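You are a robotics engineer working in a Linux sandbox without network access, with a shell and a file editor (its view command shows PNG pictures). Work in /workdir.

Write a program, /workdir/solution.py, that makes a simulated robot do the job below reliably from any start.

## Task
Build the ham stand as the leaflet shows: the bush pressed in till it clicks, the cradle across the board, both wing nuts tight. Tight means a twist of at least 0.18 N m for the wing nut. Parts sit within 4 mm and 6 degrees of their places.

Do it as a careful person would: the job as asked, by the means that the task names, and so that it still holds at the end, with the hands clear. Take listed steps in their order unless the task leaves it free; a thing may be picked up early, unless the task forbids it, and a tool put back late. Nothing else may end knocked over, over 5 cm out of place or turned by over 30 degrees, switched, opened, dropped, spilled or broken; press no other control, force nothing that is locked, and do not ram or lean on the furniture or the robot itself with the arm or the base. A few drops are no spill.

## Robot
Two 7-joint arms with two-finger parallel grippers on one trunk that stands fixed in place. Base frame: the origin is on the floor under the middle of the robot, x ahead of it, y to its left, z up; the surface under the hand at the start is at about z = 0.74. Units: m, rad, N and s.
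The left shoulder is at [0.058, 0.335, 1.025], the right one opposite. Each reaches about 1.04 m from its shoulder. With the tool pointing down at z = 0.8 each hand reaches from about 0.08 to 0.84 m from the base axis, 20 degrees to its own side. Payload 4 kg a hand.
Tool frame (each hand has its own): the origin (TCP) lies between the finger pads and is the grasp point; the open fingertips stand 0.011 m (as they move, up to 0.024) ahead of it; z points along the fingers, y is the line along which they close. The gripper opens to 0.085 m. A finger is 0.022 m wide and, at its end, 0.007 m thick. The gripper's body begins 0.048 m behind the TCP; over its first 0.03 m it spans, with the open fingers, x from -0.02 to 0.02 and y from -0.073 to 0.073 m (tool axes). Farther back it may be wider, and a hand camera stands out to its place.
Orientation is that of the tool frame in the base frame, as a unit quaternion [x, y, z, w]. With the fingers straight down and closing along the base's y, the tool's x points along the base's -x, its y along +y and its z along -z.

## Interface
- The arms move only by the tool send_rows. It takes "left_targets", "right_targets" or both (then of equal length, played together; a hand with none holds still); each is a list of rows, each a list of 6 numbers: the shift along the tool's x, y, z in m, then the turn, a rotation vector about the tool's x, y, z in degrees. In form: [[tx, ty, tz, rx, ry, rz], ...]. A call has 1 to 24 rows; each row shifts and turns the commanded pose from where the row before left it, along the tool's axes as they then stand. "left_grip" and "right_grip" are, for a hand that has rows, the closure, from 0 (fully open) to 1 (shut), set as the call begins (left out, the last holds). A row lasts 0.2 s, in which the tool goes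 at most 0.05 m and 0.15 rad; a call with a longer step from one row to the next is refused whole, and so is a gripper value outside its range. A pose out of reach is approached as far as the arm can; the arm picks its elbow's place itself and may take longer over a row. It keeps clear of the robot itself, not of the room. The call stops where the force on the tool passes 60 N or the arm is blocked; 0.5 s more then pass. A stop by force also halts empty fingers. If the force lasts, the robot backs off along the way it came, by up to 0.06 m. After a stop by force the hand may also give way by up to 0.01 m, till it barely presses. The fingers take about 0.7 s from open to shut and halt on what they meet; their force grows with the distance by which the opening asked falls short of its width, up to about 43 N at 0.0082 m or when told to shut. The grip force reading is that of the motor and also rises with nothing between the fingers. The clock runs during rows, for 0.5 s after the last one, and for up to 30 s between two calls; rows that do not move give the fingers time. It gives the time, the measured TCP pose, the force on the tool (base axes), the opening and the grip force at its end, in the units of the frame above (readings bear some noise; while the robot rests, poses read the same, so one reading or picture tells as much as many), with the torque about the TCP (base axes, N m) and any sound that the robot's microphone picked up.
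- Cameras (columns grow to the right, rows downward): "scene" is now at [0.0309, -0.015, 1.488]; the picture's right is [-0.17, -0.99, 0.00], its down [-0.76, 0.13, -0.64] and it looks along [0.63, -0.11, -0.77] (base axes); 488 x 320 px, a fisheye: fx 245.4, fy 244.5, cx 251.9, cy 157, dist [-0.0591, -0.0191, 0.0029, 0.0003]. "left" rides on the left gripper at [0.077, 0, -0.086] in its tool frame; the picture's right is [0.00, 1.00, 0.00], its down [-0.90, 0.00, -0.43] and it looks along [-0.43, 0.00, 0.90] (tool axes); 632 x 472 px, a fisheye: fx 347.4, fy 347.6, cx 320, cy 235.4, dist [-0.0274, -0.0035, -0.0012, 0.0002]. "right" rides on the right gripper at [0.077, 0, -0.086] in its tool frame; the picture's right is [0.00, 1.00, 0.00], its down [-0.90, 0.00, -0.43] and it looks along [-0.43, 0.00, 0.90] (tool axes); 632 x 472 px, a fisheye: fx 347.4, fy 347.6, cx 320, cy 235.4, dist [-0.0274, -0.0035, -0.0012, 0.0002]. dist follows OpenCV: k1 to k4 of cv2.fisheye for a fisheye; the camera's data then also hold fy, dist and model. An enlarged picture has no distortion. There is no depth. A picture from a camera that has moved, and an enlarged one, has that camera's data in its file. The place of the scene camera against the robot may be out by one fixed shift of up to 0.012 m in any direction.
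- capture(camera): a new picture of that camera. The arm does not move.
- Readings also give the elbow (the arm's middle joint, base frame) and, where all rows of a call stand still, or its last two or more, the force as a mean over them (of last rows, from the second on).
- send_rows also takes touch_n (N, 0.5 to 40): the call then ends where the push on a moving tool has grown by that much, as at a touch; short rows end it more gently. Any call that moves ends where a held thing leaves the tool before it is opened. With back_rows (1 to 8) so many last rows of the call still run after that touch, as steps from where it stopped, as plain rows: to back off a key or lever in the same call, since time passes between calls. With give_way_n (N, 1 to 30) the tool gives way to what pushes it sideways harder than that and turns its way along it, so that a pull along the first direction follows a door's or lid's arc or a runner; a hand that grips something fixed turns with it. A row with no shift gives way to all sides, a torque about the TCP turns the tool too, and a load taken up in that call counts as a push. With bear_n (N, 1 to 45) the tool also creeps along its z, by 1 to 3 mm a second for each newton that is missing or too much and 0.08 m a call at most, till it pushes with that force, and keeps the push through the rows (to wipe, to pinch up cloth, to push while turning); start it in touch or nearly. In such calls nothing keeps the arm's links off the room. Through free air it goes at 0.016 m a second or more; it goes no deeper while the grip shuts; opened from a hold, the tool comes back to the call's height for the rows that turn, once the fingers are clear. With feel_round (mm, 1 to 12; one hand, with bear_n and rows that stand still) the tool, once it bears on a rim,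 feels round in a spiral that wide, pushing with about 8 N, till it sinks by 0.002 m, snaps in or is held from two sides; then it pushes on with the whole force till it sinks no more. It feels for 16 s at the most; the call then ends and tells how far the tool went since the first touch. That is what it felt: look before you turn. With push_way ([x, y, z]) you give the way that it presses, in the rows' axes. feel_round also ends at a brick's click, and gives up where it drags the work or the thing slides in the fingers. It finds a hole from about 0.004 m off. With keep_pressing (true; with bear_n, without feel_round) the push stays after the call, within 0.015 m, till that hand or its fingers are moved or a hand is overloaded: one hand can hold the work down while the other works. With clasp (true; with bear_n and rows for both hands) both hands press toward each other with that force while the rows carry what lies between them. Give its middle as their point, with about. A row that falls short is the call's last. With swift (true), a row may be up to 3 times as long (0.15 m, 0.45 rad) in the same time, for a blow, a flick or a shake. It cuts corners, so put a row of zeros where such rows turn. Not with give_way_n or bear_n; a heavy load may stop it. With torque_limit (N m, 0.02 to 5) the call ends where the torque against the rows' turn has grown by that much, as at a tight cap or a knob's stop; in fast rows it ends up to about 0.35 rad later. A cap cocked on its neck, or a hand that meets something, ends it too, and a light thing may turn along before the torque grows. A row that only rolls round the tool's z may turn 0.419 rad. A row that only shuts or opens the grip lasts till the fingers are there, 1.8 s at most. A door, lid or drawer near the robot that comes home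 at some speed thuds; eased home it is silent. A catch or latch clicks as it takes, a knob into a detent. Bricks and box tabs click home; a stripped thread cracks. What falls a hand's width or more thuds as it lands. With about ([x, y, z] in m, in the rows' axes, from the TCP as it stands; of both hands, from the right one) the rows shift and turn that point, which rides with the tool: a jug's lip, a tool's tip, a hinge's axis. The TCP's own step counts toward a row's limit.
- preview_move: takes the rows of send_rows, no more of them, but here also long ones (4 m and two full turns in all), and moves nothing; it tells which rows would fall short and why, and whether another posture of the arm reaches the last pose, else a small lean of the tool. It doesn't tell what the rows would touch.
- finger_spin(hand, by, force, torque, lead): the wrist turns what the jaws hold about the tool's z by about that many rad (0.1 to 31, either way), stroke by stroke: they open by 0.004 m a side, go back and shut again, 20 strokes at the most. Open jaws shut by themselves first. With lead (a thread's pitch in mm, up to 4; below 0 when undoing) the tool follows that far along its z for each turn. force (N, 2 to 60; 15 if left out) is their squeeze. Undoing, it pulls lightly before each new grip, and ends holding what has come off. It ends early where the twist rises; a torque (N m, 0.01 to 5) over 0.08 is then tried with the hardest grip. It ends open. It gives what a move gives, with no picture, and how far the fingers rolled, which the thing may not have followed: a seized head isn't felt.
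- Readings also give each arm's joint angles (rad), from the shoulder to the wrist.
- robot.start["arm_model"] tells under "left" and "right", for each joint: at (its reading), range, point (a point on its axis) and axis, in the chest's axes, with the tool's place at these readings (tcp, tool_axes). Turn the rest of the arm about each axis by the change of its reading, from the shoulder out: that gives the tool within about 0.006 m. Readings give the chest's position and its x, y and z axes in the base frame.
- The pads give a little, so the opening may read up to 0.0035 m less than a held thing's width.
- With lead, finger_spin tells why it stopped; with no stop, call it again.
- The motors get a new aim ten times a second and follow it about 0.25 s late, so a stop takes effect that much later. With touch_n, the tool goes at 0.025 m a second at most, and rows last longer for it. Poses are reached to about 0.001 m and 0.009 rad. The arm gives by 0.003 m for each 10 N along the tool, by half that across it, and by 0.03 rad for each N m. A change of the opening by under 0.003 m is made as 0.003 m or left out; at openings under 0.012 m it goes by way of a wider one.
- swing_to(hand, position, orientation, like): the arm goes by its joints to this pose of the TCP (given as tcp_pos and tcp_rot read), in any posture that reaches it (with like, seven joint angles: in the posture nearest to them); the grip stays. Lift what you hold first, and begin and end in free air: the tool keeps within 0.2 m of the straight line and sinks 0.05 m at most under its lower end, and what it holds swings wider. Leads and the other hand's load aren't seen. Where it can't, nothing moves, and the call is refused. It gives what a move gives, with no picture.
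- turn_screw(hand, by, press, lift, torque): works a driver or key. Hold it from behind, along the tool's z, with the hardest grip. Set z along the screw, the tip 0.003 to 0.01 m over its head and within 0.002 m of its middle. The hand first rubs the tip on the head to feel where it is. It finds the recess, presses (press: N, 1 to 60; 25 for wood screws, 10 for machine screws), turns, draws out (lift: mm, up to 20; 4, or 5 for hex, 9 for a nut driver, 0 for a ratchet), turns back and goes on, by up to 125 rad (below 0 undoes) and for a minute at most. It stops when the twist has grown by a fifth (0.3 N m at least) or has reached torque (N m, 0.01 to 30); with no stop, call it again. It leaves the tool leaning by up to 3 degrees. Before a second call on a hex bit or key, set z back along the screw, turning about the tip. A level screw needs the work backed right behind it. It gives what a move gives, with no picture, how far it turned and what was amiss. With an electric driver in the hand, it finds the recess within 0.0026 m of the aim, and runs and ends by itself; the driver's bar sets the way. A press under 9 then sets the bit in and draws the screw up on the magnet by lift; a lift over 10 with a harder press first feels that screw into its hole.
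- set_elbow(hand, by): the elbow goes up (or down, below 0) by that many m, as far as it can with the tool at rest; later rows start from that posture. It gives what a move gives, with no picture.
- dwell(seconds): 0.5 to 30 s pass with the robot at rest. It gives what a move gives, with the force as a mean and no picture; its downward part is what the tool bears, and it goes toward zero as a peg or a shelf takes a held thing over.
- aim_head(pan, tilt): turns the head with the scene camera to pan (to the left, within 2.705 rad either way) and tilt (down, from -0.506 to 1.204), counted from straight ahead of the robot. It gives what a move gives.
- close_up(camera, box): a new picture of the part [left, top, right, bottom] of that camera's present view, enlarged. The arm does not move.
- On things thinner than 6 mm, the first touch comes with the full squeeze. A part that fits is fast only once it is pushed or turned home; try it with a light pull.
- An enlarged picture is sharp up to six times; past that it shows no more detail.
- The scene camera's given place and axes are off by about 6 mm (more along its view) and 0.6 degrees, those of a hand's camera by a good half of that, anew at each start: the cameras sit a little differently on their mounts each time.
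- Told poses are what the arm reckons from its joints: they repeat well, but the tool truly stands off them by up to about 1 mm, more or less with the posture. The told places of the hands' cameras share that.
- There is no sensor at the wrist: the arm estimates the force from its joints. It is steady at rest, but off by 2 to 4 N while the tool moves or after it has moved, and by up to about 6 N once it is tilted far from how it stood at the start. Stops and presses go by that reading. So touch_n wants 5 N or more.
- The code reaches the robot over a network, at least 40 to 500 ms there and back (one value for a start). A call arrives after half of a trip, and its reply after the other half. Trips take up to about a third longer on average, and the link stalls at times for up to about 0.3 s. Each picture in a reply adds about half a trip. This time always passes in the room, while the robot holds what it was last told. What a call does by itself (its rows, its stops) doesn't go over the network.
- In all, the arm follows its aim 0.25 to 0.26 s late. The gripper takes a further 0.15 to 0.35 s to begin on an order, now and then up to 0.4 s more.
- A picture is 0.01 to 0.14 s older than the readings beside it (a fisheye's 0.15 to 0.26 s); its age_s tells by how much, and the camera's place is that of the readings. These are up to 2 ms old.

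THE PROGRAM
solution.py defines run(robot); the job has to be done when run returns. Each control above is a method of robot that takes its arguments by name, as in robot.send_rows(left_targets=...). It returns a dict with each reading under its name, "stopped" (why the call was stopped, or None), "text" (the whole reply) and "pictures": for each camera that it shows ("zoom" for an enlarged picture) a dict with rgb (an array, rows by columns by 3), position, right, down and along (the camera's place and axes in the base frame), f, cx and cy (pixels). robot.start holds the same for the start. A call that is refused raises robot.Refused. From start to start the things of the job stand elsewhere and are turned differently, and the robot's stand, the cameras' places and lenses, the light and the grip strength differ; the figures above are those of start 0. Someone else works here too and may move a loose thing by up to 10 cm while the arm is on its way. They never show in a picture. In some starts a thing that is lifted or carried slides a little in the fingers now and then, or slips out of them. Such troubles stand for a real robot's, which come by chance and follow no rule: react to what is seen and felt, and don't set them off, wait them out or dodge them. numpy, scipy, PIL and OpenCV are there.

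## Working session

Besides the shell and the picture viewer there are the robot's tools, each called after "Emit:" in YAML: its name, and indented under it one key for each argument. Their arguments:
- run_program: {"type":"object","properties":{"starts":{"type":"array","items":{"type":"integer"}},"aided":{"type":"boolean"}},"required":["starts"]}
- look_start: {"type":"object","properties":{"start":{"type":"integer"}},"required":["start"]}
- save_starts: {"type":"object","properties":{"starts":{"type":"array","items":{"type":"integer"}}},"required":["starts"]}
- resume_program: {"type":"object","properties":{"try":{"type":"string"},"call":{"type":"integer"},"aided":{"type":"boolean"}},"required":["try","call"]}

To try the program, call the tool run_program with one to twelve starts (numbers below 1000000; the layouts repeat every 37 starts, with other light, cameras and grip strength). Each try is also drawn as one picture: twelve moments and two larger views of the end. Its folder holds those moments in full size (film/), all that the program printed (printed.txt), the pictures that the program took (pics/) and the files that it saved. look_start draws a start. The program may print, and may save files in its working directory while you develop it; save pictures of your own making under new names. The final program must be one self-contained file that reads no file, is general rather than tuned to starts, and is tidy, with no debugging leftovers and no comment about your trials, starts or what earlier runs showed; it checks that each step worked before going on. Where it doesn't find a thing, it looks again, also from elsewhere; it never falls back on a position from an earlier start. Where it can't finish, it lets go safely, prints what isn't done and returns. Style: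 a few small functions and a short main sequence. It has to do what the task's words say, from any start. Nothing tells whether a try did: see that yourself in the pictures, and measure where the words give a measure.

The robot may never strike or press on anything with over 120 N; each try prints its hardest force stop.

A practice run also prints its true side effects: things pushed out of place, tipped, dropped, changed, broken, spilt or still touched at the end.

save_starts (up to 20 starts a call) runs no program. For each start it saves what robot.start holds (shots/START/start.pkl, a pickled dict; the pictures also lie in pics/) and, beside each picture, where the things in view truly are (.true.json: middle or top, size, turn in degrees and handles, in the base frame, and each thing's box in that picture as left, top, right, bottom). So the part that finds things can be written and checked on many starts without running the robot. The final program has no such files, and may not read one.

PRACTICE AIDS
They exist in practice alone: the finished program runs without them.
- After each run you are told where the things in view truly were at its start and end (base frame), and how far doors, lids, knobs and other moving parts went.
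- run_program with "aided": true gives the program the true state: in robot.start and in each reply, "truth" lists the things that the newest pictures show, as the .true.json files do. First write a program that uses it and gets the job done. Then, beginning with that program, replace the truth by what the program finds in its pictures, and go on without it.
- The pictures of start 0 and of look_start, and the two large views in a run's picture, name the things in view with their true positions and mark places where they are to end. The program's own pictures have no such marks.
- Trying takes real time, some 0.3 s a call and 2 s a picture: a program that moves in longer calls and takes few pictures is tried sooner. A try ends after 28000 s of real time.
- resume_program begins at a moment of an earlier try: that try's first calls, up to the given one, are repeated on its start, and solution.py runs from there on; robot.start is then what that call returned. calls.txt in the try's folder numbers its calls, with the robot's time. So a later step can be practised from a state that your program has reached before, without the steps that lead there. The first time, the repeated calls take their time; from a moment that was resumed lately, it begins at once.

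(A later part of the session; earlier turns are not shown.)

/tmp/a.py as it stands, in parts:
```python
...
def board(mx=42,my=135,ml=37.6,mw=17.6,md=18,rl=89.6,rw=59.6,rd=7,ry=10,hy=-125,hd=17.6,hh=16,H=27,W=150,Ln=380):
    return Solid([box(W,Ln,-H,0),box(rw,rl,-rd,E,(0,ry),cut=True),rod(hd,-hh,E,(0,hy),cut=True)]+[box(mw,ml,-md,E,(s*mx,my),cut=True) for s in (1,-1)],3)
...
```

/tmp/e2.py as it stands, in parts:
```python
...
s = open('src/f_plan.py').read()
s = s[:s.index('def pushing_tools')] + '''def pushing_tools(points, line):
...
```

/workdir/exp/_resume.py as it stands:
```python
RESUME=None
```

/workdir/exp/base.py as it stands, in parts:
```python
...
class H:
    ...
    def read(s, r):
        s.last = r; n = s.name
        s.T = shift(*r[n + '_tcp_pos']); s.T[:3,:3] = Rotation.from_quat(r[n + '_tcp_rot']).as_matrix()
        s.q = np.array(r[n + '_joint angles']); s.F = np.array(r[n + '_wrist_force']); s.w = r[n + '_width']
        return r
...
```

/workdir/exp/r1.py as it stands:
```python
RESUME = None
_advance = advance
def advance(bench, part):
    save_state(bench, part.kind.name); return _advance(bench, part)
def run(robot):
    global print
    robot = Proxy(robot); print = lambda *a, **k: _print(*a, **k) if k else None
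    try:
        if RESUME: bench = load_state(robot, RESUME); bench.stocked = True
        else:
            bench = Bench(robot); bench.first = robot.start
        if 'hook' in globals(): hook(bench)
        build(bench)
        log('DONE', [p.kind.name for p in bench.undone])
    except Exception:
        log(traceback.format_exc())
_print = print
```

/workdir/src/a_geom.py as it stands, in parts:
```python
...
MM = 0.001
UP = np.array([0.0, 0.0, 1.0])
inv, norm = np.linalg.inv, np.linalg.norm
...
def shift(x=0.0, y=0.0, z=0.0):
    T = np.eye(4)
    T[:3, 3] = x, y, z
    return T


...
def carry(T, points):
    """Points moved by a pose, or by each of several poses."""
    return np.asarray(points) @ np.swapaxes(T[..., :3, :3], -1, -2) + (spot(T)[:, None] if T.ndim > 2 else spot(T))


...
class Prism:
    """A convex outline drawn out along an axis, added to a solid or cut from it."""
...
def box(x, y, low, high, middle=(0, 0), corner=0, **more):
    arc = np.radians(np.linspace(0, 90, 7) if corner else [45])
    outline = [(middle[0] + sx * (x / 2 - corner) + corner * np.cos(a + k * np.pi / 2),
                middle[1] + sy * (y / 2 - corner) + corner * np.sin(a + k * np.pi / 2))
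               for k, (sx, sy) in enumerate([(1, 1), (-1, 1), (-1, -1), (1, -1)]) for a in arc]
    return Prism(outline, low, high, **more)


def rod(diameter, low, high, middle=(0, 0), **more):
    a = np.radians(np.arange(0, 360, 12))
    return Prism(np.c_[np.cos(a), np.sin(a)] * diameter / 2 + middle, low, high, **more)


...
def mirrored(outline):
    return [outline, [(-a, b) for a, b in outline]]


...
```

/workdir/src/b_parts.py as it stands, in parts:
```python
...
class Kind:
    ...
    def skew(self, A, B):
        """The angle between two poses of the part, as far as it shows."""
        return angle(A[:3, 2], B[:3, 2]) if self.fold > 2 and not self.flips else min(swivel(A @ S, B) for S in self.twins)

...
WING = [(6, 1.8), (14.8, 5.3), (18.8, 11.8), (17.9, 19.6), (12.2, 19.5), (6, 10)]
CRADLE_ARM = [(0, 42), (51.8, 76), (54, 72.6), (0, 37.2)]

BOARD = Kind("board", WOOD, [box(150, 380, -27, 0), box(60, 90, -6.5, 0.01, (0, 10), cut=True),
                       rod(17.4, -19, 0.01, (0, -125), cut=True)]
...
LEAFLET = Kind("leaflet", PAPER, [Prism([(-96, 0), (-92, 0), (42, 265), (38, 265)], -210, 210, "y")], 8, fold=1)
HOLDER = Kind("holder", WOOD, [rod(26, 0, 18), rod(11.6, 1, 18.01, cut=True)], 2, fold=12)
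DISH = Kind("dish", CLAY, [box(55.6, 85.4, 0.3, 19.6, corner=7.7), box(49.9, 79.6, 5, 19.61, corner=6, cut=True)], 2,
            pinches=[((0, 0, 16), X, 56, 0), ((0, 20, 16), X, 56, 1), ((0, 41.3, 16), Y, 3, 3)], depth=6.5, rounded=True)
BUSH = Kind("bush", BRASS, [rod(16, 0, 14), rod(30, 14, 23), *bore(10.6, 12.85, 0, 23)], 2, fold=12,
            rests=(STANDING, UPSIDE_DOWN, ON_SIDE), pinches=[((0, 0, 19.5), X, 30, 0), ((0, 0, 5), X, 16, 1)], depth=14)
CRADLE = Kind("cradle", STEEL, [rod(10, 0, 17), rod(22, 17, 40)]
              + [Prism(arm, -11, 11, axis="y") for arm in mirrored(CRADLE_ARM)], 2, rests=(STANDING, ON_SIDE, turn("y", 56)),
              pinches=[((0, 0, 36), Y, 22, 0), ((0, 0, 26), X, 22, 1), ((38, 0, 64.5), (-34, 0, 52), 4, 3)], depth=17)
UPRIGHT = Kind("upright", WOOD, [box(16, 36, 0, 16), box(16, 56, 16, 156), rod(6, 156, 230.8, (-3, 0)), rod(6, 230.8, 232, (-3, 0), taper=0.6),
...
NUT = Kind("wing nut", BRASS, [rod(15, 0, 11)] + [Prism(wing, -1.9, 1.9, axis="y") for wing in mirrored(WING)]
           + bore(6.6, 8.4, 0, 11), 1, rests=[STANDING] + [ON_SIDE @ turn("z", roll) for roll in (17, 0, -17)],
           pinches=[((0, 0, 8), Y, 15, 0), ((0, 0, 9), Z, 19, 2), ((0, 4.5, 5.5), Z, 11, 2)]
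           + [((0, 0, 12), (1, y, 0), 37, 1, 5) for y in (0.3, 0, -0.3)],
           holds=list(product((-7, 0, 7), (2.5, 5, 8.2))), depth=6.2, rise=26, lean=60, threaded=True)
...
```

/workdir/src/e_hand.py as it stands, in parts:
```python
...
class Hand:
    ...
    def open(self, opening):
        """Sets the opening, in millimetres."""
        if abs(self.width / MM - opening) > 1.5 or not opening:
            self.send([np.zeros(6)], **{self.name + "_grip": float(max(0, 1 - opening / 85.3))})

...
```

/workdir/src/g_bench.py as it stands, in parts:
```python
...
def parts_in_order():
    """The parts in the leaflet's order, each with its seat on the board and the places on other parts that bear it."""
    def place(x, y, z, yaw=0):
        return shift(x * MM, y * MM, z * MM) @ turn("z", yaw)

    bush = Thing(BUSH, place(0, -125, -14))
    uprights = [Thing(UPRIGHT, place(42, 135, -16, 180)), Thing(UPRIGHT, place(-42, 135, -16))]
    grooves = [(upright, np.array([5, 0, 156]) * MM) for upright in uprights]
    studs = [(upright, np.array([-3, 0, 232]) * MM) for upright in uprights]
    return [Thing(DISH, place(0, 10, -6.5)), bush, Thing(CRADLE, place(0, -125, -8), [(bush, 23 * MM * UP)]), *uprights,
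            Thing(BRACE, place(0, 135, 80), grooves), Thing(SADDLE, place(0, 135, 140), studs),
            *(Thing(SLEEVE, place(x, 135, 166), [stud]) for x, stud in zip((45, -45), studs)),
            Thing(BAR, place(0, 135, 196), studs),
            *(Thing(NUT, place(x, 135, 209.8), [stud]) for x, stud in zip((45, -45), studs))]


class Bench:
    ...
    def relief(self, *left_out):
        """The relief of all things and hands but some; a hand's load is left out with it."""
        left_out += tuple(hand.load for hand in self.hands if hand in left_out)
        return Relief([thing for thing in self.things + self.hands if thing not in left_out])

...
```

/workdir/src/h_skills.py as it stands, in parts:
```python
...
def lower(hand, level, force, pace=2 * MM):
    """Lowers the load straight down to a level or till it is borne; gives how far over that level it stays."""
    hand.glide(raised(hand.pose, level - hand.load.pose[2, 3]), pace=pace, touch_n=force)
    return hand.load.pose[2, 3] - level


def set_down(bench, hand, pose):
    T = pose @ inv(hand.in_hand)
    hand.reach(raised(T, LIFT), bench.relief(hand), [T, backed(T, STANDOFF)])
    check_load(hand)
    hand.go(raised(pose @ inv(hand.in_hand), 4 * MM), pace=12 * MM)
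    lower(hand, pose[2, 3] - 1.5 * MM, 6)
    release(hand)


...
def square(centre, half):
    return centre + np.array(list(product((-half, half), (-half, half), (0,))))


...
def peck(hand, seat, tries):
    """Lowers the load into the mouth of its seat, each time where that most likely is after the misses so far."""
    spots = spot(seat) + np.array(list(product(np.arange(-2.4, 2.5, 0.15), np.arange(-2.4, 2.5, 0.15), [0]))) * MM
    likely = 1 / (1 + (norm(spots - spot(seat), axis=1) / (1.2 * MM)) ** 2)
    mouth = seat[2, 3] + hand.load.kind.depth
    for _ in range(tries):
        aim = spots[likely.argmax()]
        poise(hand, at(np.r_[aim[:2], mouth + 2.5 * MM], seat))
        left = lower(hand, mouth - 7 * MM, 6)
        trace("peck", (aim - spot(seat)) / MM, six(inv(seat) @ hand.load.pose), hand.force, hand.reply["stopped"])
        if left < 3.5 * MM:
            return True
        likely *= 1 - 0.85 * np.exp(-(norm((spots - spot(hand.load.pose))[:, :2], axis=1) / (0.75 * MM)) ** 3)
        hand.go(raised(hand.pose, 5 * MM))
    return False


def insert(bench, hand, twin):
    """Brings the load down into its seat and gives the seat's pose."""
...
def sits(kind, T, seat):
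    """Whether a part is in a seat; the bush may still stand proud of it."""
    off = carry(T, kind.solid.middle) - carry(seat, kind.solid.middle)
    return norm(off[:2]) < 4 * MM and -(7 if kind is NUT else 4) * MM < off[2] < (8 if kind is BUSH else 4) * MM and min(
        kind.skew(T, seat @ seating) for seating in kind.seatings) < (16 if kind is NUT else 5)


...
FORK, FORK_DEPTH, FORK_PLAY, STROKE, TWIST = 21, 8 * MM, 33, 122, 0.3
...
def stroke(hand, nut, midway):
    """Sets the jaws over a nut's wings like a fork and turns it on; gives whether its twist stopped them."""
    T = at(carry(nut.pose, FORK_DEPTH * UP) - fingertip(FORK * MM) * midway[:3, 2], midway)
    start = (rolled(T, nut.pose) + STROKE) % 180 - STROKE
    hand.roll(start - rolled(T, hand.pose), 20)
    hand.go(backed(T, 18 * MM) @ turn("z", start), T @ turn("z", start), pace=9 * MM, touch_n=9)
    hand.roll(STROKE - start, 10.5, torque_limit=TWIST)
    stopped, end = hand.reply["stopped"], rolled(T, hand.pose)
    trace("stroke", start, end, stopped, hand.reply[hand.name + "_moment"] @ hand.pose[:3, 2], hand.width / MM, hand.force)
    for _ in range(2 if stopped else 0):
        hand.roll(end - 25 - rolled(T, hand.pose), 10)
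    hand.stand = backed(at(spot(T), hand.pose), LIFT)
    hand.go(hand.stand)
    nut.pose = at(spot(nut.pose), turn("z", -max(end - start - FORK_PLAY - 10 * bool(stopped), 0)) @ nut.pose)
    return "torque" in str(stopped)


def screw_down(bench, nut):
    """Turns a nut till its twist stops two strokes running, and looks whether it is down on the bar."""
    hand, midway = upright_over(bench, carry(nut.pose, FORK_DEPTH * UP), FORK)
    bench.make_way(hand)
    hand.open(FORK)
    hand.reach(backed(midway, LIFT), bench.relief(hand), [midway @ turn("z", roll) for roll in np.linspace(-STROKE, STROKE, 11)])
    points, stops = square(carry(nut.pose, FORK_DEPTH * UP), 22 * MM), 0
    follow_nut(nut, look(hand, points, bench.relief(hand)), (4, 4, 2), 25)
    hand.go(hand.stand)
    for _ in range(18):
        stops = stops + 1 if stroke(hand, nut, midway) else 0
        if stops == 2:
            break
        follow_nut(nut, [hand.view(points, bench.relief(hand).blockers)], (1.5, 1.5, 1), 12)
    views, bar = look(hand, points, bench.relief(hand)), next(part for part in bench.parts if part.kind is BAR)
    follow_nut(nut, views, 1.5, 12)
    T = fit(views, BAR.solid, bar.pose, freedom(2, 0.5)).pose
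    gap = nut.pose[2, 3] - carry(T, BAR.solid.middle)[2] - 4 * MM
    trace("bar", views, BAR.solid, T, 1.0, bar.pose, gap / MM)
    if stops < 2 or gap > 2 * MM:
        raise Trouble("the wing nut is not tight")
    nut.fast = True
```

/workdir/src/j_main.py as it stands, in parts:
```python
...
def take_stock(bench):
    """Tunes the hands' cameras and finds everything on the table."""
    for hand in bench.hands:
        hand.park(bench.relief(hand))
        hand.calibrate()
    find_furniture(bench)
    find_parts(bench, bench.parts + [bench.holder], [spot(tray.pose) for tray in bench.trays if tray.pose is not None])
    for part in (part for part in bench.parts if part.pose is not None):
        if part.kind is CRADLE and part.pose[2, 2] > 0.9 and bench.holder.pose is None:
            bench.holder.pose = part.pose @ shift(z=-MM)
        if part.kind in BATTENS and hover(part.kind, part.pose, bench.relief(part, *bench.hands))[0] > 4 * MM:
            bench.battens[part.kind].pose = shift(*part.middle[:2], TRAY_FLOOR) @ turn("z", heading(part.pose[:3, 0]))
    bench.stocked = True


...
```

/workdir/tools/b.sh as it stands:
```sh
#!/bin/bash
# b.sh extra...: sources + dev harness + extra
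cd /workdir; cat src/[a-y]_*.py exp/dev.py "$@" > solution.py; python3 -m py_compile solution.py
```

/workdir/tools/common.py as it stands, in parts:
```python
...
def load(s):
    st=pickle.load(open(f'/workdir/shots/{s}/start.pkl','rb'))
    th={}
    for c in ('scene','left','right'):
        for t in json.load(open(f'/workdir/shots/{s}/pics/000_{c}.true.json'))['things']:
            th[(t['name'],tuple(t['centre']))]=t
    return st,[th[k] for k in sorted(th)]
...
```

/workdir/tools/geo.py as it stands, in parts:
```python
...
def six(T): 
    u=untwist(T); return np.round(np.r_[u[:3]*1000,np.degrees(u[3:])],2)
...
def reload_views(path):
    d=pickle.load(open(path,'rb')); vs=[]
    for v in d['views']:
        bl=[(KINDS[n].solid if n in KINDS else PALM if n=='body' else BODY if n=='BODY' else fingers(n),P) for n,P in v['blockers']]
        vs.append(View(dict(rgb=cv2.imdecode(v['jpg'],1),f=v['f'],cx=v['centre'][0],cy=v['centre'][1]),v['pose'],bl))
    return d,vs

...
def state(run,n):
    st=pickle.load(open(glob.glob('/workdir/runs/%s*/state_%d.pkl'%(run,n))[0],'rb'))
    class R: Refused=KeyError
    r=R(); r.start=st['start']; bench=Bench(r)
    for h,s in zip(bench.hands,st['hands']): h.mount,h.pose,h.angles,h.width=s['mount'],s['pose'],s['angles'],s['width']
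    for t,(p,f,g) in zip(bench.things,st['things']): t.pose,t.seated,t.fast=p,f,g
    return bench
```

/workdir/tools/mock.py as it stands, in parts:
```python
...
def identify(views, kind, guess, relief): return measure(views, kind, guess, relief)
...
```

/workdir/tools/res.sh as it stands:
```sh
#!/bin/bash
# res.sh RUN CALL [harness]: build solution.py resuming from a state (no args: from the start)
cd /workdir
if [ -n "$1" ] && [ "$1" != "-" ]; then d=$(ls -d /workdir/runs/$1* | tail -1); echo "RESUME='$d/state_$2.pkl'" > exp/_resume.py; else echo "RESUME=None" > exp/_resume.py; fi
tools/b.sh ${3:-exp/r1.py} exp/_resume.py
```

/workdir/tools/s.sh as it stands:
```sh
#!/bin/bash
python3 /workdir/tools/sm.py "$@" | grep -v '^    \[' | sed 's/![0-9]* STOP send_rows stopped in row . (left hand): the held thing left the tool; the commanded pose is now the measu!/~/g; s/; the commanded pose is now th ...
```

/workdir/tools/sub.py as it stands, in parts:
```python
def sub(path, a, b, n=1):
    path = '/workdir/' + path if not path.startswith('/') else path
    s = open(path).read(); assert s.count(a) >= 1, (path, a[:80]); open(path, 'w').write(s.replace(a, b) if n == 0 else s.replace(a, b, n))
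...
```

```bash
cd /workdir && cp -r src src_bak39 && cat > /tmp/e.py <<'EOF'
import sys; sys.path.insert(0,'tools')
from sub import sub
B='src/b_parts.py'; H='src/h_skills.py'; G='src/g_bench.py'; J='src/j_main.py'
sub(B,'CRADLE_ARM = [(0, 42), (51.8, 76), (54, 72.6), (0, 37.2)]','CRADLE_ARM = [(0, 39.3), (51.9, 74.5), (53.6, 72), (0, 35.6)]')
sub(B,'[rod(10, 0, 17), rod(22, 17, 40)]','[rod(10, 0, 16), rod(22, 16, 38)]')
sub(B,'Prism(arm, -11, 11, axis="y") for arm in mirrored(CRADLE_ARM)]','Prism(arm, -10.9, 10.9, "y") for arm in mirrored(CRADLE_ARM)]')
sub(B,'pinches=[((0, 0, 36), Y, 22, 0), ((0, 0, 26), X, 22, 1), ((38, 0, 64.5), (-34, 0, 52), 4, 3)], depth=17)','pinches=[((0, 0, 34.5), Y, 22, 0), ((0, 0, 25), X, 22, 1), ((38, 0, 63.2), (-35, 0, 52), 3, 3)], depth=16)')
sub(B,'rod(11.6, 1, 18.01, cut=True)','rod(11.6, 2, 18.01, cut=True)')
sub(J,'part.pose @ shift(z=-MM)','part.pose @ shift(z=-2 * MM)')
sub(G,'place(0, -125, -8)','place(0, -125, -7)')
sub(B,'box(60, 90, -6.5, 0.01, (0, 10), cut=True)','box(60, 90, -5, 0.01, (0, 10), cut=True)')
sub(B,'depth=6.5, rounded=True','depth=5, rounded=True')
sub(G,'place(0, 10, -6.5)','place(0, 10, -5.1)')
sub(H,'        if left < 3.5 * MM:\n','        if 7 * MM - left > min(hand.load.kind.depth / 2, 3.5 * MM):\n')
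sub(H,'lower(hand, pose[2, 3] - 1.5 * MM, 6)','lower(hand, pose[2, 3] - 2.5 * MM, 6)')
sub(H,'''    return norm(off[:2]) < 4 * MM and -(7 if kind is NUT else 4) * MM < off[2] < (8 if kind is BUSH else 4) * MM and min(
        kind.skew(T, seat @ seating) for seating in kind.seatings) < (16 if kind is NUT else 5)
''','''    skew = min(kind.skew(T, seat @ seating) for seating in kind.seatings)
    return norm(off[:2]) < 5 * MM and -7 * MM < off[2] < (8 if kind is BUSH else 4) * MM and skew < (16 if kind is NUT else 5)
''')
sub(H,'''turns it on; gives whether its twist stopped them."""''','''turns it; gives after how far its twist stopped them, or None."""''')
sub(H,'''    return "torque" in str(stopped)
''','''    return end - start - FORK_PLAY if "torque" in str(stopped) else None
''')
sub(H,'''    """Turns a nut till its twist stops two strokes running, and looks whether it is down on the bar."""''','''    """Turns a nut till its twist stops a stroke, and the next one at once, and looks whether it is down on the bar."""''')
sub(H,'''    points, stops = square(carry(nut.pose, FORK_DEPTH * UP), 22 * MM), 0
''','''    points, stops = square(carry(nut.pose, FORK_DEPTH * UP), 22 * MM), [None]
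''')
sub(H,'''    for _ in range(18):
        stops = stops + 1 if stroke(hand, nut, midway) else 0
        if stops == 2:
            break
''','''    for _ in range(20):
        stops.append(stroke(hand, nut, midway))
        tight = None not in stops[-2:] and -5 < stops[-1] < 32
        if tight:
            break
''')
sub(H,'    if stops < 2 or gap > 2 * MM:','    if not tight or gap > 2.8 * MM:')
EOF
python3 /tmp/e.py && grep -n "holder\|HOLDER" src/*.py | head -20; sed -n 1,60p tools/mock.py
```

```text
src/b_parts.py:134:HOLDER = Kind("holder", WOOD, [rod(26, 0, 18), rod(11.6, 2, 18.01, cut=True)], 2, fold=12)
src/g_bench.py:27:        self.leaflet, self.holder = Thing(LEAFLET), Thing(HOLDER)
src/g_bench.py:29:        self.things = [self.board, *self.trays, self.leaflet, self.holder, *self.parts, *self.battens.values()]
src/i_survey.py:110:    return [shape for thing in bench.parts + [bench.holder] for shape in thing.shapes
src/j_main.py:11:    find_parts(bench, bench.parts + [bench.holder], [spot(tray.pose) for tray in bench.trays if tray.pose is not None])
src/j_main.py:13:        if part.kind is CRADLE and part.pose[2, 2] > 0.9 and bench.holder.pose is None:
src/j_main.py:14:            bench.holder.pose = part.pose @ shift(z=-2 * MM)
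"""dev: runs the planning side on a perfect kinematic robot. mock.py [-v] starts..."""
exec(open('/workdir/tools/geo.py').read()); exec(open('/workdir/tools/truth.py').read())
import traceback
VERB = '-v' in sys.argv; CLOCK = [0.0]; NOTES = []
def trace(tag, *a):
    if tag in ('plan', 'noway', 'TROUBLE', 'SHORT', 'WEAK') or VERB and tag in ('vantage', 'route'):
        NOTES.append(tag + ' ' + ' '.join(('%.1f' % x if isinstance(x, float) else str(x)) for x in a))
class R: Refused = KeyError
def six(T): return 0
def _place(self, pose, angles=None):
    if angles is None:
        q, c = self.arm.postures(pose[None]); d = np.abs(q[0] - self.angles).sum(1); angles = q[0, d.argmin()]
        if norm(spot(self.arm.tool_pose(angles[None])[0]) - spot(pose)) > 0.02 or np.any(angles < self.arm.limits[:, 0]) or np.any(angles > self.arm.limits[:, 1]):
            trace('SHORT', self.name, np.round(angles, 2))
    self.force = 0; self.pose, self.angles, self.reply = pose, angles, dict(stopped=None, text='')
    if self.load: self.load.pose = self.pose @ self.in_hand
def _send(self, rows, **o):
    for r in rows: _place(self, self.pose @ twist(r))
    CLOCK[0] += 0.8 + 0.2 * len(rows)
    if 'bear_n' in o: self.heard += 'snap'
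    self.force = 0
def _swing(self, st):
    CLOCK[0] += 1.6 + 3 * np.abs(st.angles - self.angles).max(); _place(self, st.pose, st.angles); return True
WIDTH = [0]
def _open(self, opening):
    self.width = (opening or WIDTH[0]) * MM; WIDTH[0] = 0 if not opening else WIDTH[0]; CLOCK[0] += 1
class V:
    def __init__(s, pose, blockers): s.pose, s.blockers = pose, list(blockers)
def _view(self, points, blockers=(), widest=330):
    CLOCK[0] += 1.2; return V(self.pose @ self.mount, [(self.fingers, self.pose), (PALM, self.pose), *blockers])
Hand.send, Hand.swing, Hand.open, Hand.view, Hand.settle = _send, _swing, _open, _view, lambda self: None
def fit(views, solid, guess, tie, tries=0):
    n = []
    for v in views:
        p, _ = solid.seen_from(carry(inv(guess), spot(v.pose))); p = carry(guess, p)
        others = [(s, T) for s, T in v.blockers if s is not solid or norm(spot(T) - spot(guess)) > solid.size / 4]
        n.append((~hidden(p, spot(v.pose), others)).sum() / len(p))
    name = [k for k in KINDS if KINDS[k].solid is solid][0]
    if min(n) < 0.09 and tries < 6: trace('WEAK', name, np.round(n, 2))
    return Fit(guess, 0.9, 50)
def measure(views, kind, guess, relief):
    if len(views) < 2: trace('WEAK', kind.name, 'one view')
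    return fit(views, kind.solid, guess, None)
_pick = pick
def pick(bench, move):
    WIDTH[0] = move.thing.kind.grips[1][move.grip]; return _pick(bench, move)
def identify(views, kind, guess, relief): return measure(views, kind, guess, relief)
def screw_down(bench, nut):
    hand, midway = upright_over(bench, carry(nut.pose, FORK_DEPTH * UP), FORK)
    bench.make_way(hand); hand.open(FORK)
    hand.reach(backed(midway, LIFT), bench.relief(hand), [midway @ turn("z", roll) for roll in np.linspace(-STROKE, STROKE, 11)])
    if angle(midway[:3, 2], -UP) > 13: trace('WEAK', 'fork', hand.name, angle(midway[:3, 2], -UP))
    nut.fast = True
FLOOR = [0]
_peck, _set_down = peck, set_down
def peck(hand, seat, tries): FLOOR[0] = seat[2, 3]; return _peck(hand, seat, tries)
def set_down(bench, hand, pose): FLOOR[0] = pose[2, 3]; return _set_down(bench, hand, pose)
def lower(hand, level, force, pace=0):
    hand.glide(raised(hand.pose, max(level, FLOOR[0]) - hand.load.pose[2, 3])); return hand.load.pose[2, 3] - level
def find_parts(*a): raise RuntimeError('lost')
```

```bash
cd /workdir && cat > /tmp/d.py <<'EOF'
exec(open('tools/geo.py').read())
for run,n,v in (('039_start15',1027,'v255'),('039_start15',1027,'v264'),('039_start14',786,'v191')):
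    b=state(run,n); d,vs=reload_views('runs/%s/%s.pkl'%(run,v)); dish=b.parts[0]
    f=identify(vs,DISH,d['guess'],b.relief(dish,*b.hands)); seat=b.board.pose@dish.seat
    print(run,v,round(f.match,2),six(inv(seat)@f.pose),sits(DISH,f.pose,seat))
for run,n,v in (('039_start15',1027,'v257'),('039_start15',1027,'v266'),('039_start14',786,'v193')):
    b=state(run,n); d,vs=reload_views('runs/%s/%s.pkl'%(run,v)); c=b.parts[2]
    f=identify(vs,CRADLE,d['guess'],b.relief(c,*b.hands)); seat=b.board.pose@c.seat
    print(run,v,round(f.match,2),six(inv(seat)@f.pose),sits(CRADLE,f.pose,seat))
EOF
python3 /tmp/d.py & python3 tools/mock.py 15 16 | cut -c1-600; wait
```

```text
039_start15 v255 0.85 [  0.53  -0.8    0.41   0.09   0.01 179.77] True
039_start15 v264 0.87 [ 0.38 -1.83  1.09 -0.01  0.01  0.01] True
039_start14 v191 0.79 [ 0.12 -0.34  1.22  0.02  0.   -0.68] True
039_start15 v257 0.86 [-1.05 -0.13  1.17 -0.01  0.   -0.42] True
039_start15 v266 0.93 [-0.53 -1.32  1.56  0.   -0.   -0.38] True
039_start14 v193 0.92 [-0.63  0.77  1.9   0.02  0.   -0.22] True
start 15 [0.725 0.12  0.767]
  total 963 s, cpu 57
start 16 [0.575 0.02  0.767]
  total 902 s, cpu 38
```

```bash
cd /workdir && tools/res.sh
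```

```text
(no output)
```

Emit:
run_program:
  starts: [16,17,18]
  aided: true

```text
start 16: the program ran to its end; ended at 2136 s after 1011 calls; force stops 0; side effects: none; picture: runs/040_start16/film.png
truly, at the start (base frame, m): ham stand board middle [0.575, 0.02, 0.753], turned -90.0 degrees; upright middle [0.513, 0.434, 0.752], turned -93.0 degrees; spacer sleeve middle [0.441, 0.29, 0.759], turned -93.0 degrees; upright middle [0.509, 0.348, 0.752], turned -93.0 degrees; spacer sleeve middle [0.571, 0.283, 0.759], turned -93.0 degrees; brace panel middle [0.488, -0.26, 0.758], turned 123.0 degrees; hoof saddle middle [0.607, -0.238, 0.757], turned -87.0 degrees; clamp bar middle [0.611, -0.306, 0.756], turned -87.0 degrees; hip cradle middle [0.614, -0.372, 0.783], turned -87.0 degrees; drip dish middle [0.494, -0.368, 0.754], turned 3.0 degrees; wing nut middle [0.404, -0.247, 0.754], turned -87.0 degrees; wing nut middle [0.383, -0.275, 0.751], turned -101.0 degrees; swivel bush middle [0.41, -0.356, 0.755], turned -31.0 degrees; green spares tray middle [0.526, -0.308, 0.751], turned -87.0 degrees; green parts tray middle [0.515, 0.37, 0.746], turned -93.0 degrees; ham stand leaflet middle [0.85, -0.097, 0.873], turned -89.0 degrees
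truly, at the end (base frame, m): ham stand board middle [0.575, 0.02, 0.753], turned -90.0 degrees; upright middle [0.617, 0.155, 0.867], turned -92.0 degrees; spacer sleeve middle [0.62, 0.155, 0.948], turned -3.0 degrees; upright middle [0.533, 0.155, 0.867], turned 88.0 degrees; spacer sleeve middle [0.53, 0.154, 0.948], turned -112.0 degrees; brace panel middle [0.575, 0.155, 0.876], turned -89.0 degrees; hoof saddle middle [0.575, 0.156, 0.92], turned 91.0 degrees; clamp bar middle [0.575, 0.155, 0.967], turned 91.0 degrees; hip cradle middle [0.575, -0.105, 0.797], turned -90.0 degrees; drip dish middle [0.576, 0.03, 0.771], turned 90.0 degrees; wing nut middle [0.62, 0.155, 0.981], turned 56.0 degrees; wing nut middle [0.53, 0.155, 0.981], turned 136.0 degrees; swivel bush middle [0.575, -0.105, 0.765], turned 106.0 degrees; green parts tray middle [0.515, 0.37, 0.746], turned -93.0 degrees; green spares tray middle [0.526, -0.308, 0.751], turned -87.0 degrees

start 17: the program ran to its end; ended at 1989 s after 930 calls; force stops 0; side effects: none; picture: runs/040_start17/film.png
truly, at the start (base frame, m): ham stand board middle [0.625, 0.17, 0.753], turned -90.0 degrees; upright middle [0.57, 0.569, 0.752], turned -90.0 degrees; spacer sleeve middle [0.505, 0.421, 0.759], turned -90.0 degrees; upright middle [0.57, 0.483, 0.752], turned -90.0 degrees; spacer sleeve middle [0.635, 0.421, 0.759], turned -90.0 degrees; brace panel middle [0.547, -0.116, 0.758], turned 119.0 degrees; hoof saddle middle [0.665, -0.09, 0.757], turned -85.0 degrees; clamp bar middle [0.671, -0.157, 0.756], turned -85.0 degrees; hip cradle middle [0.677, -0.223, 0.783], turned -85.0 degrees; drip dish middle [0.557, -0.224, 0.754], turned 5.0 degrees; wing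 nut middle [0.463, -0.106, 0.754], turned -85.0 degrees; wing nut middle [0.469, -0.176, 0.754], turned -85.0 degrees; swivel bush middle [0.475, -0.243, 0.755], turned -85.0 degrees; green spares tray middle [0.586, -0.163, 0.751], turned -85.0 degrees
truly, at the end (base frame, m): ham stand board middle [0.625, 0.17, 0.753], turned -90.0 degrees; upright middle [0.667, 0.305, 0.867], turned -91.0 degrees; spacer sleeve middle [0.58, 0.304, 0.948], turned -88.0 degrees; upright middle [0.583, 0.305, 0.867], turned 89.0 degrees; spacer sleeve middle [0.67, 0.306, 0.948], turned -92.0 degrees; brace panel middle [0.625, 0.305, 0.876], turned -90.0 degrees; hoof saddle middle [0.625, 0.305, 0.92], turned -89.0 degrees; clamp bar middle [0.625, 0.305, 0.967], turned -90.0 degrees; hip cradle middle [0.625, 0.045, 0.797], turned -90.0 degrees; drip dish middle [0.625, 0.18, 0.771], turned -90.0 degrees; wing nut middle [0.581, 0.305, 0.981], turned -67.0 degrees; wing nut middle [0.67, 0.305, 0.981], turned -35.0 degrees; swivel bush middle [0.625, 0.045, 0.765], turned 3.0 degrees; green parts tray middle [0.575, 0.505, 0.746], turned -90.0 degrees

start 18: the program ran to its end; ended at 1959 s after 1006 calls; force stops 0; side effects: none; picture: runs/040_start18/film.png
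truly, at the start (base frame, m): ham stand board middle [0.675, 0.07, 0.753], turned -90.0 degrees; upright middle [0.629, 0.474, 0.752], turned -93.0 degrees; spacer sleeve middle [0.556, 0.33, 0.759], turned -93.0 degrees; upright middle [0.624, 0.388, 0.752], turned -93.0 degrees; spacer sleeve middle [0.686, 0.323, 0.759], turned -93.0 degrees; brace panel middle [0.614, -0.216, 0.758], turned 112.0 degrees; hoof saddle middle [0.733, -0.191, 0.757], turned -86.0 degrees; clamp bar middle [0.738, -0.259, 0.756], turned -86.0 degrees; hip cradle middle [0.743, -0.324, 0.783], turned -86.0 degrees; drip dish middle [0.622, -0.323, 0.754], turned 4.0 degrees; wing nut middle [0.511, -0.229, 0.751], turned -167.0 degrees; wing nut middle [0.535, -0.274, 0.754], turned -86.0 degrees; swivel bush middle [0.531, -0.368, 0.755], turned 70.0 degrees; green spares tray middle [0.653, -0.263, 0.751], turned -86.0 degrees; green parts tray middle [0.631, 0.41, 0.746], turned -93.0 degrees
truly, at the end (base frame, m): ham stand board middle [0.675, 0.07, 0.753], turned -90.0 degrees; upright middle [0.717, 0.205, 0.867], turned -91.0 degrees; spacer sleeve middle [0.72, 0.205, 0.948], turned -23.0 degrees; upright middle [0.633, 0.204, 0.867], turned 89.0 degrees; spacer sleeve middle [0.631, 0.204, 0.948], turned -85.0 degrees; brace panel middle [0.675, 0.205, 0.876], turned 90.0 degrees; hoof saddle middle [0.675, 0.204, 0.92], turned -89.0 degrees; clamp bar middle [0.675, 0.204, 0.967], turned -89.0 degrees; hip cradle middle [0.675, -0.055, 0.797], turned -90.0 degrees; drip dish middle [0.676, 0.08, 0.771], turned -90.0 degrees; wing nut middle [0.631, 0.205, 0.981], turned 105.0 degrees; wing nut middle [0.72, 0.205, 0.981], turned -129.0 degrees; swivel bush middle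 [0.675, -0.055, 0.765], turned 156.0 degrees; green parts tray middle [0.631, 0.41, 0.746], turned -93.0 degrees; green spares tray middle [0.653, -0.263, 0.751], turned -86.0 degrees
```

```bash
cd /workdir && tools/s.sh 040 | cut -c1-220; for d in runs/040*; do grep -h "measure cradle\|load cradle\|seated cradle\|seated dish" $d/log.txt | sed 's/  */ /g' | cut -c1-120; done
```

```text
== 040_start16

 106/194s dish <r w56 seat c1 t0>0> v066:load0.95(-0,-0,-6|1,-0,0) p z0.26
 141/265s bush <r w30 seat c3 t0>0> p z1.83
 176/332s bush press15 heard: snap'] press25
 184/356s cradle <r w22 seat c1 t0>0> p z0.33
 221/419s upright <l w56 STOP c12 t0>0> ~ !234 TROUBLE the upright slipped!
 253/518s upright <l w56 STOP c12 t0>0>
 273/568s upright <r w56 seat c5 t0>90> arc p z0.45
 315/648s upright <l w56 STOP c12 t15>75> ~ !331 TROUBLE the upright slipped!
 349/745s upright <l w56 STOP c13 t30>60> v131:load0.86(-1,-1,-5|-0,0,0)
 371/800s upright <r w16 seat c3 t45>45> p z0.94
 412/872s brace <r w79 STOP c12 t30>60>
 438/930s brace <l w12 seat c1 t0>0> p z-0.17
 479/1010s saddle <r w50 seat c5 t15>15> P p z-0.24
 527/1097s sleeve <l w15 seat c1 t15>15> p z-0.17
 567/1172s sleeve <l w15 seat c1 t0>0> p z-0.27
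 607/1241s bar <r w22 seat c4 t15>15> p z0.31
 646/1312s wing nut <r w37 seat c4 t30>30> !661 TROUBLE the fingers missed the wing nut!
 677/1382s wing nut <r w15 seat c4 t30>30> p z-0.12
 717/1449s wing nutsssssssssssTT ~ gap0.53
 813/1667s wing nut <r w37 STOP c18 t15>15>
 822/1686s wing nut <r w11 STOP c18 t17>0>
 841/1750s wing nut <r w37 seat c6 t0>90>
 850/1768s wing nut <r w37 seat c7 t0>90> p z0.72
 888/1870s wing nutssssssssssssTT ~ gap1.04 !1010 DONE []! | last 1010 2136  ['701', '572'] cpu 366
== 040_start17

 111/218s dish <r w56 seat c2 t15>15> p z-0.29
 147/292s bush <r w30 seat c3 t0>0> !161 TROUBLE the fingers missed the bush!
 184/380s bush <r w30 seat c3 t0>0> p z1.33
 219/452s bush press15 heard: snap'] press25
 227/480s cradle <r w22 seat c1 t0>0> p z-0.02
 264/549s upright <l w56 STOP c14 t15>75>
 287/611s upright <l w16 seat c3 t15>15> p z0.96
 326/689s upright <l w56 STOP c13 t0>90> arc arc
 350/754s upright <l w16 seat c3 t15>15> p z0.64
 392/842s brace <l w79 STOP c13 t60>30>
 416/910s brace <l w12 seat c1 t0>0> p z0.11
 456/984s saddle <l w50 seat c3 t15>15> p z-0.33
 494/1061s sleeve <l w15 seat c1 t0>0> p z0.12
 533/1140s sleeve <l w15 seat c2 t0>0> p z0.01
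 574/1220s bar <l w22 seat c5 t30>30> p z0.49
 613/1294s wing nut <l w15 seat c3 t15>15> p z0.19
 653/1370s wing nutsTsssssssssssTT ~ gap1.15
 763/1627s wing nut <l w37 seat c3 t15>15> p z-0.07
 800/1696s wing nutsssssssssssTsT ~T gap1.44 !928 DONE []! | last 928 1988  ['704', '620'] cpu 207
== 040_start18

 102/181s dish <r w56 seat c2 t15>15> p z0.86
 140/255s bush <r w30 seat c3 t0>0> p z2.02
 175/316s bush press15 heard: snap'] press25
 183/335s cradle <r w22 seat c1 t15>15> p z-0.28
 220/394s upright <l w56 seat c5 t0>90> p z0.79
 262/475s upright <l w56 STOP c12 t15>75>
 285/532s upright <l w16 seat c3 t45>45> p z0.76
 326/603s brace <r w79 STOP c15 t15>75> arc
 349/655s brace <l w12 seat c2 t0>0> p z0.09
 388/726s saddle <r w50 STOP c8 t0>0>
 412/774s saddle <l w50 seat c2 t0>0> ~ !426 TROUBLE the saddle slipped!
 448/842s saddle <l w50 seat c2 t0>0> p z-0.5
 484/910s sleeve <l w15 seat c2 t15>15> ~ !500 TROUBLE the sleeve slipped!
 519/972s sleeve <l w15 seat c6 t60>30> arc p z-0.11
 558/1043s sleeve <l w15 seat c1 t0>0> arc arc p z-0.41
 600/1131s bar <r w22 STOP c12 t0>0>
 621/1170s bar <l w22 seat c4 t0>0> p z-0.23
 662/1235s wing nut <l w15 seat c5 t45>45> p z0.22
 699/1300s wing nutsTsssssssssssTT ~ gap0.66
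 810/1530s wing nut <r w19 STOP c17 t0>0> v163:load0.95(0,-0,1|-0,-1,5)
 832/1594s wing nut <r w37 seat c5 t0>90>
 840/1607s wing nut <l w37 seat c7 t0>90> p z-0.04
 881/1702s wing nutssssssssssssTT ~ gap1.29 !1002 DONE []! | last 1002 1959  ['694', '621'] cpu 256
[71 135s] v033 measure cradle match 0.82 moved [-0.64 -1.29 -2.91] [-0.54 0.29 -0.43] at [ 614.4 -372.7 742.4]
[74 139s] v034 measure cradle match 0.80 moved [-0.46 1.22 4.15] [ 0.01 -0.02 -0.08] at [ 614. -371.5 746.6]
[141 265s] v069 seated dish match 0.89 moved [1.2 1.74 1.3 ] [ 0.48 -1.06 -0.46] at [575.6 30.4 764.4]
[194 373s] v076 measure cradle match 0.86 moved [-0.49 0.28 0.23] [-0.02 0.04 -0.09] at [ 613.4 -371.2 746.8]
[201 386s] v077 load cradle match 0.97 moved [-1.05 -0.03 -0.69] [-0.05 0.59 -0.12] at [ 574.1 -105.9 796. ] (np.float32
[209 402s] v078 load cradle match 0.79 moved [ 2.04 1.52 -0.53] [-0.14 -0.76 -0.04] at [ 576.6 -104.5 795.5] (np.float32
[221 419s] v080 seated cradle match 0.94 moved [-0.12 -0.1 0.18] [-0.15 -0.1 0.25] at [ 572.9 -105.5 760.2]
[1008 2130s] v239 measure cradle match 0.93 moved [ 1.39 -0.97 1.12] [ 0.17 0.13 -0.59] at [ 574.3 -105.3 761.3]
[76 155s] v036 measure cradle match 0.72 moved [-0.56 -1.6 -4.05] [-0.38 0.1 -0.71] at [ 677. -226.1 742.5]
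[79 160s] v037 measure cradle match 0.71 moved [0.13 1.07 3.66] [ 0.01 -0.01 -0.02] at [ 677.1 -225. 746.2]
[147 292s] v057 seated dish match 0.87 moved [0.32 0.06 0.16] [0.16 0.69 0.18] at [625.4 180.5 763.5]
[237 497s] v076 measure cradle match 0.88 moved [-0.9 1.02 1.27] [-0.02 0.03 0.16] at [ 676.2 -224. 747.4]
[244 511s] v077 load cradle match 0.96 moved [-0.72 -0.15 -0.08] [ 0.31 0.29 -0.04] at [624.1 42.7 796.9] (np.float32(0.
[252 529s] v078 load cradle match 0.86 moved [ 0.87 2.26 -1.52] [-0.36 -0.28 0.18] at [625.2 44.8 795.3] (np.float32(0.8
[264 549s] v080 seated cradle match 0.93 moved [0.3 0.64 0.43] [-0.45 -0.2 0.36] at [624.4 43.7 761.9]
[926 1982s] v179 measure cradle match 0.86 moved [ 0.16 -1.38 -0.63] [ 0.46 0.2 -0.67] at [625.1 44.5 761.3]
[69 129s] v032 measure cradle match 0.92 moved [-0.61 -1.15 -2.77] [-0.96 0. 0.13] at [ 741.2 -326.1 742.4]
[72 133s] v033 measure cradle match 0.91 moved [-0.24 0.75 3.49] [ 0.01 -0.01 -0.34] at [ 740.9 -325.4 745.9]
[140 255s] v062 seated dish match 0.95 moved [0.61 1.11 0.73] [0.28 0.64 0.07] at [675.1 81.4 762.1]
[191 346s] v069 measure cradle match 0.84 moved [-0.53 0.75 -0.38] [-0.01 -0. -0.22] at [ 740.4 -324.6 745.5]
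[198 357s] v070 load cradle match 0.95 moved [-0.49 0.09 -1.1 ] [-0.16 -0.35 0.24] at [674.4 -56.3 795.5] (np.float32(0.
[206 374s] v071 load cradle match 0.91 moved [2.58 1.68 1.55] [-0.17 0.44 -0.06] at [676.7 -54.7 797. ] (np.float32(0.91
[219 390s] v073 seated cradle match 0.90 moved [0.08 0.12 0.24] [-0.11 -0.3 1.15] at [672.7 -55.6 759.3]
[1000 1952s] v198 measure cradle match 0.92 moved [ 1.31 -1.13 2.22] [ 0.13 0.29 -0.11] at [674.6 -55.5 761.5]
```

Emit:
run_program:
  starts: [19,44,49]
  aided: true

```text
start 19: the program ran to its end; ended at 2047 s after 873 calls; force stops 0; side effects: none; picture: runs/041_start19/film.png
truly, at the start (base frame, m): ham stand board middle [0.725, 0.12, 0.753], turned -90.0 degrees; upright middle [0.669, 0.524, 0.752], turned -93.0 degrees; spacer sleeve middle [0.596, 0.38, 0.759], turned -93.0 degrees; upright middle [0.664, 0.438, 0.752], turned -93.0 degrees; spacer sleeve middle [0.725, 0.373, 0.759], turned -93.0 degrees; brace panel middle [0.64, -0.176, 0.758], turned 111.0 degrees; hoof saddle middle [0.76, -0.161, 0.757], turned -90.0 degrees; clamp bar middle [0.759, -0.229, 0.756], turned -90.0 degrees; hip cradle middle [0.759, -0.295, 0.783], turned -90.0 degrees; drip dish middle [0.639, -0.284, 0.754], turned 0.0 degrees; wing nut middle [0.587, -0.162, 0.751], turned -108.0 degrees; wing nut middle [0.556, -0.228, 0.754], turned -90.0 degrees; swivel bush middle [0.542, -0.321, 0.755], turned -118.0 degrees; green spares tray middle [0.674, -0.227, 0.751], turned -90.0 degrees
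truly, at the end (base frame, m): ham stand board middle [0.725, 0.12, 0.753], turned -90.0 degrees; upright middle [0.683, 0.254, 0.867], turned 89.0 degrees; spacer sleeve middle [0.77, 0.255, 0.948], turned 150.0 degrees; upright middle [0.767, 0.255, 0.867], turned -91.0 degrees; spacer sleeve middle [0.68, 0.254, 0.948], turned -136.0 degrees; brace panel middle [0.725, 0.255, 0.876], turned -90.0 degrees; hoof saddle middle [0.725, 0.255, 0.92], turned -89.0 degrees; clamp bar middle [0.725, 0.255, 0.967], turned -90.0 degrees; hip cradle middle [0.725, -0.005, 0.797], turned -90.0 degrees; drip dish middle [0.725, 0.129, 0.771], turned 90.0 degrees; wing nut middle [0.681, 0.255, 0.981], turned 120.0 degrees; wing nut middle [0.77, 0.255, 0.981], turned -34.0 degrees; swivel bush middle [0.725, -0.005, 0.765], turned 24.0 degrees; green parts tray middle [0.67, 0.46, 0.746], turned -93.0 degrees

start 44: the program ran to its end; ended at 1760 s after 937 calls; force stops 0; side effects: none; picture: runs/041_start44/film.png
truly, at the start (base frame, m): ham stand board middle [0.675, 0.02, 0.753], turned -90.0 degrees; upright middle [0.627, 0.424, 0.752], turned -98.0 degrees; spacer sleeve middle [0.542, 0.286, 0.759], turned -98.0 degrees; upright middle [0.615, 0.339, 0.752], turned -98.0 degrees; spacer sleeve middle [0.671, 0.269, 0.759], turned -98.0 degrees; brace panel middle [0.59, -0.273, 0.758], turned 153.0 degrees; hoof saddle middle [0.709, -0.25, 0.757], turned -86.0 degrees; clamp bar middle [0.714, -0.318, 0.756], turned -86.0 degrees; hip cradle middle [0.742, -0.375, 0.782], turned -105.0 degrees; drip dish middle [0.622, -0.389, 0.754], turned -173.0 degrees; wing nut middle [0.528, -0.267, 0.751], turned 97.0 degrees; wing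 nut middle [0.485, -0.35, 0.751], turned 33.0 degrees; swivel bush middle [0.476, -0.302, 0.755], turned -58.0 degrees; green spares tray middle [0.628, -0.321, 0.751], turned -86.0 degrees; green parts tray middle [0.623, 0.36, 0.746], turned -98.0 degrees
truly, at the end (base frame, m): ham stand board middle [0.675, 0.02, 0.753], turned -90.0 degrees; upright middle [0.717, 0.155, 0.867], turned -90.0 degrees; spacer sleeve middle [0.72, 0.155, 0.948], turned -35.0 degrees; upright middle [0.633, 0.155, 0.867], turned 89.0 degrees; spacer sleeve middle [0.631, 0.154, 0.948], turned -111.0 degrees; brace panel middle [0.675, 0.155, 0.876], turned 90.0 degrees; hoof saddle middle [0.675, 0.155, 0.92], turned -89.0 degrees; clamp bar middle [0.675, 0.155, 0.967], turned -89.0 degrees; hip cradle middle [0.675, -0.105, 0.797], turned -90.0 degrees; drip dish middle [0.676, 0.029, 0.771], turned -90.0 degrees; wing nut middle [0.719, 0.155, 0.981], turned 132.0 degrees; wing nut middle [0.63, 0.155, 0.981], turned -49.0 degrees; swivel bush middle [0.675, -0.105, 0.765], turned -65.0 degrees; green parts tray middle [0.623, 0.36, 0.746], turned -98.0 degrees; green spares tray middle [0.628, -0.321, 0.751], turned -86.0 degrees

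start 49: the program ran to its end; ended at 1893 s after 922 calls; force stops 0; side effects: none; picture: runs/041_start49/film.png
truly, at the start (base frame, m): ham stand board middle [0.675, 0.02, 0.753], turned -90.0 degrees; upright middle [0.616, 0.429, 0.752], turned -88.0 degrees; spacer sleeve middle [0.556, 0.279, 0.759], turned -88.0 degrees; upright middle [0.619, 0.343, 0.752], turned -88.0 degrees; spacer sleeve middle [0.686, 0.283, 0.759], turned -88.0 degrees; brace panel middle [0.59, -0.265, 0.758], turned 25.0 degrees; hoof saddle middle [0.71, -0.249, 0.757], turned -90.0 degrees; clamp bar middle [0.71, -0.317, 0.756], turned -90.0 degrees; hip cradle middle [0.797, -0.382, 0.778], turned -64.0 degrees; drip dish middle [0.59, -0.373, 0.754], turned 0.0 degrees; wing nut middle [0.489, -0.225, 0.751], turned 8.0 degrees; wing nut middle [0.494, -0.336, 0.751], turned 35.0 degrees; swivel bush middle [0.482, -0.415, 0.755], turned 153.0 degrees; green spares tray middle [0.625, -0.315, 0.751], turned -90.0 degrees
truly, at the end (base frame, m): ham stand board middle [0.675, 0.02, 0.753], turned -90.0 degrees; upright middle [0.717, 0.155, 0.867], turned -91.0 degrees; spacer sleeve middle [0.63, 0.154, 0.948], turned -9.0 degrees; upright middle [0.633, 0.155, 0.867], turned 89.0 degrees; brace panel middle [0.675, 0.155, 0.876], turned 91.0 degrees; hoof saddle middle [0.675, 0.154, 0.92], turned -89.0 degrees; clamp bar middle [0.675, 0.155, 0.967], turned -89.0 degrees; hip cradle middle [0.675, -0.105, 0.797], turned -90.0 degrees; drip dish middle [0.676, 0.029, 0.771], turned -90.0 degrees; wing nut middle [0.63, 0.155, 0.981], turned -41.0 degrees; wing nut middle [0.72, 0.155, 0.981], turned 46.0 degrees; swivel bush middle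 [0.675, -0.105, 0.765], turned -62.0 degrees; green parts tray middle [0.623, 0.365, 0.746], turned -88.0 degrees; green spares tray middle [0.625, -0.315, 0.751], turned -90.0 degrees
```

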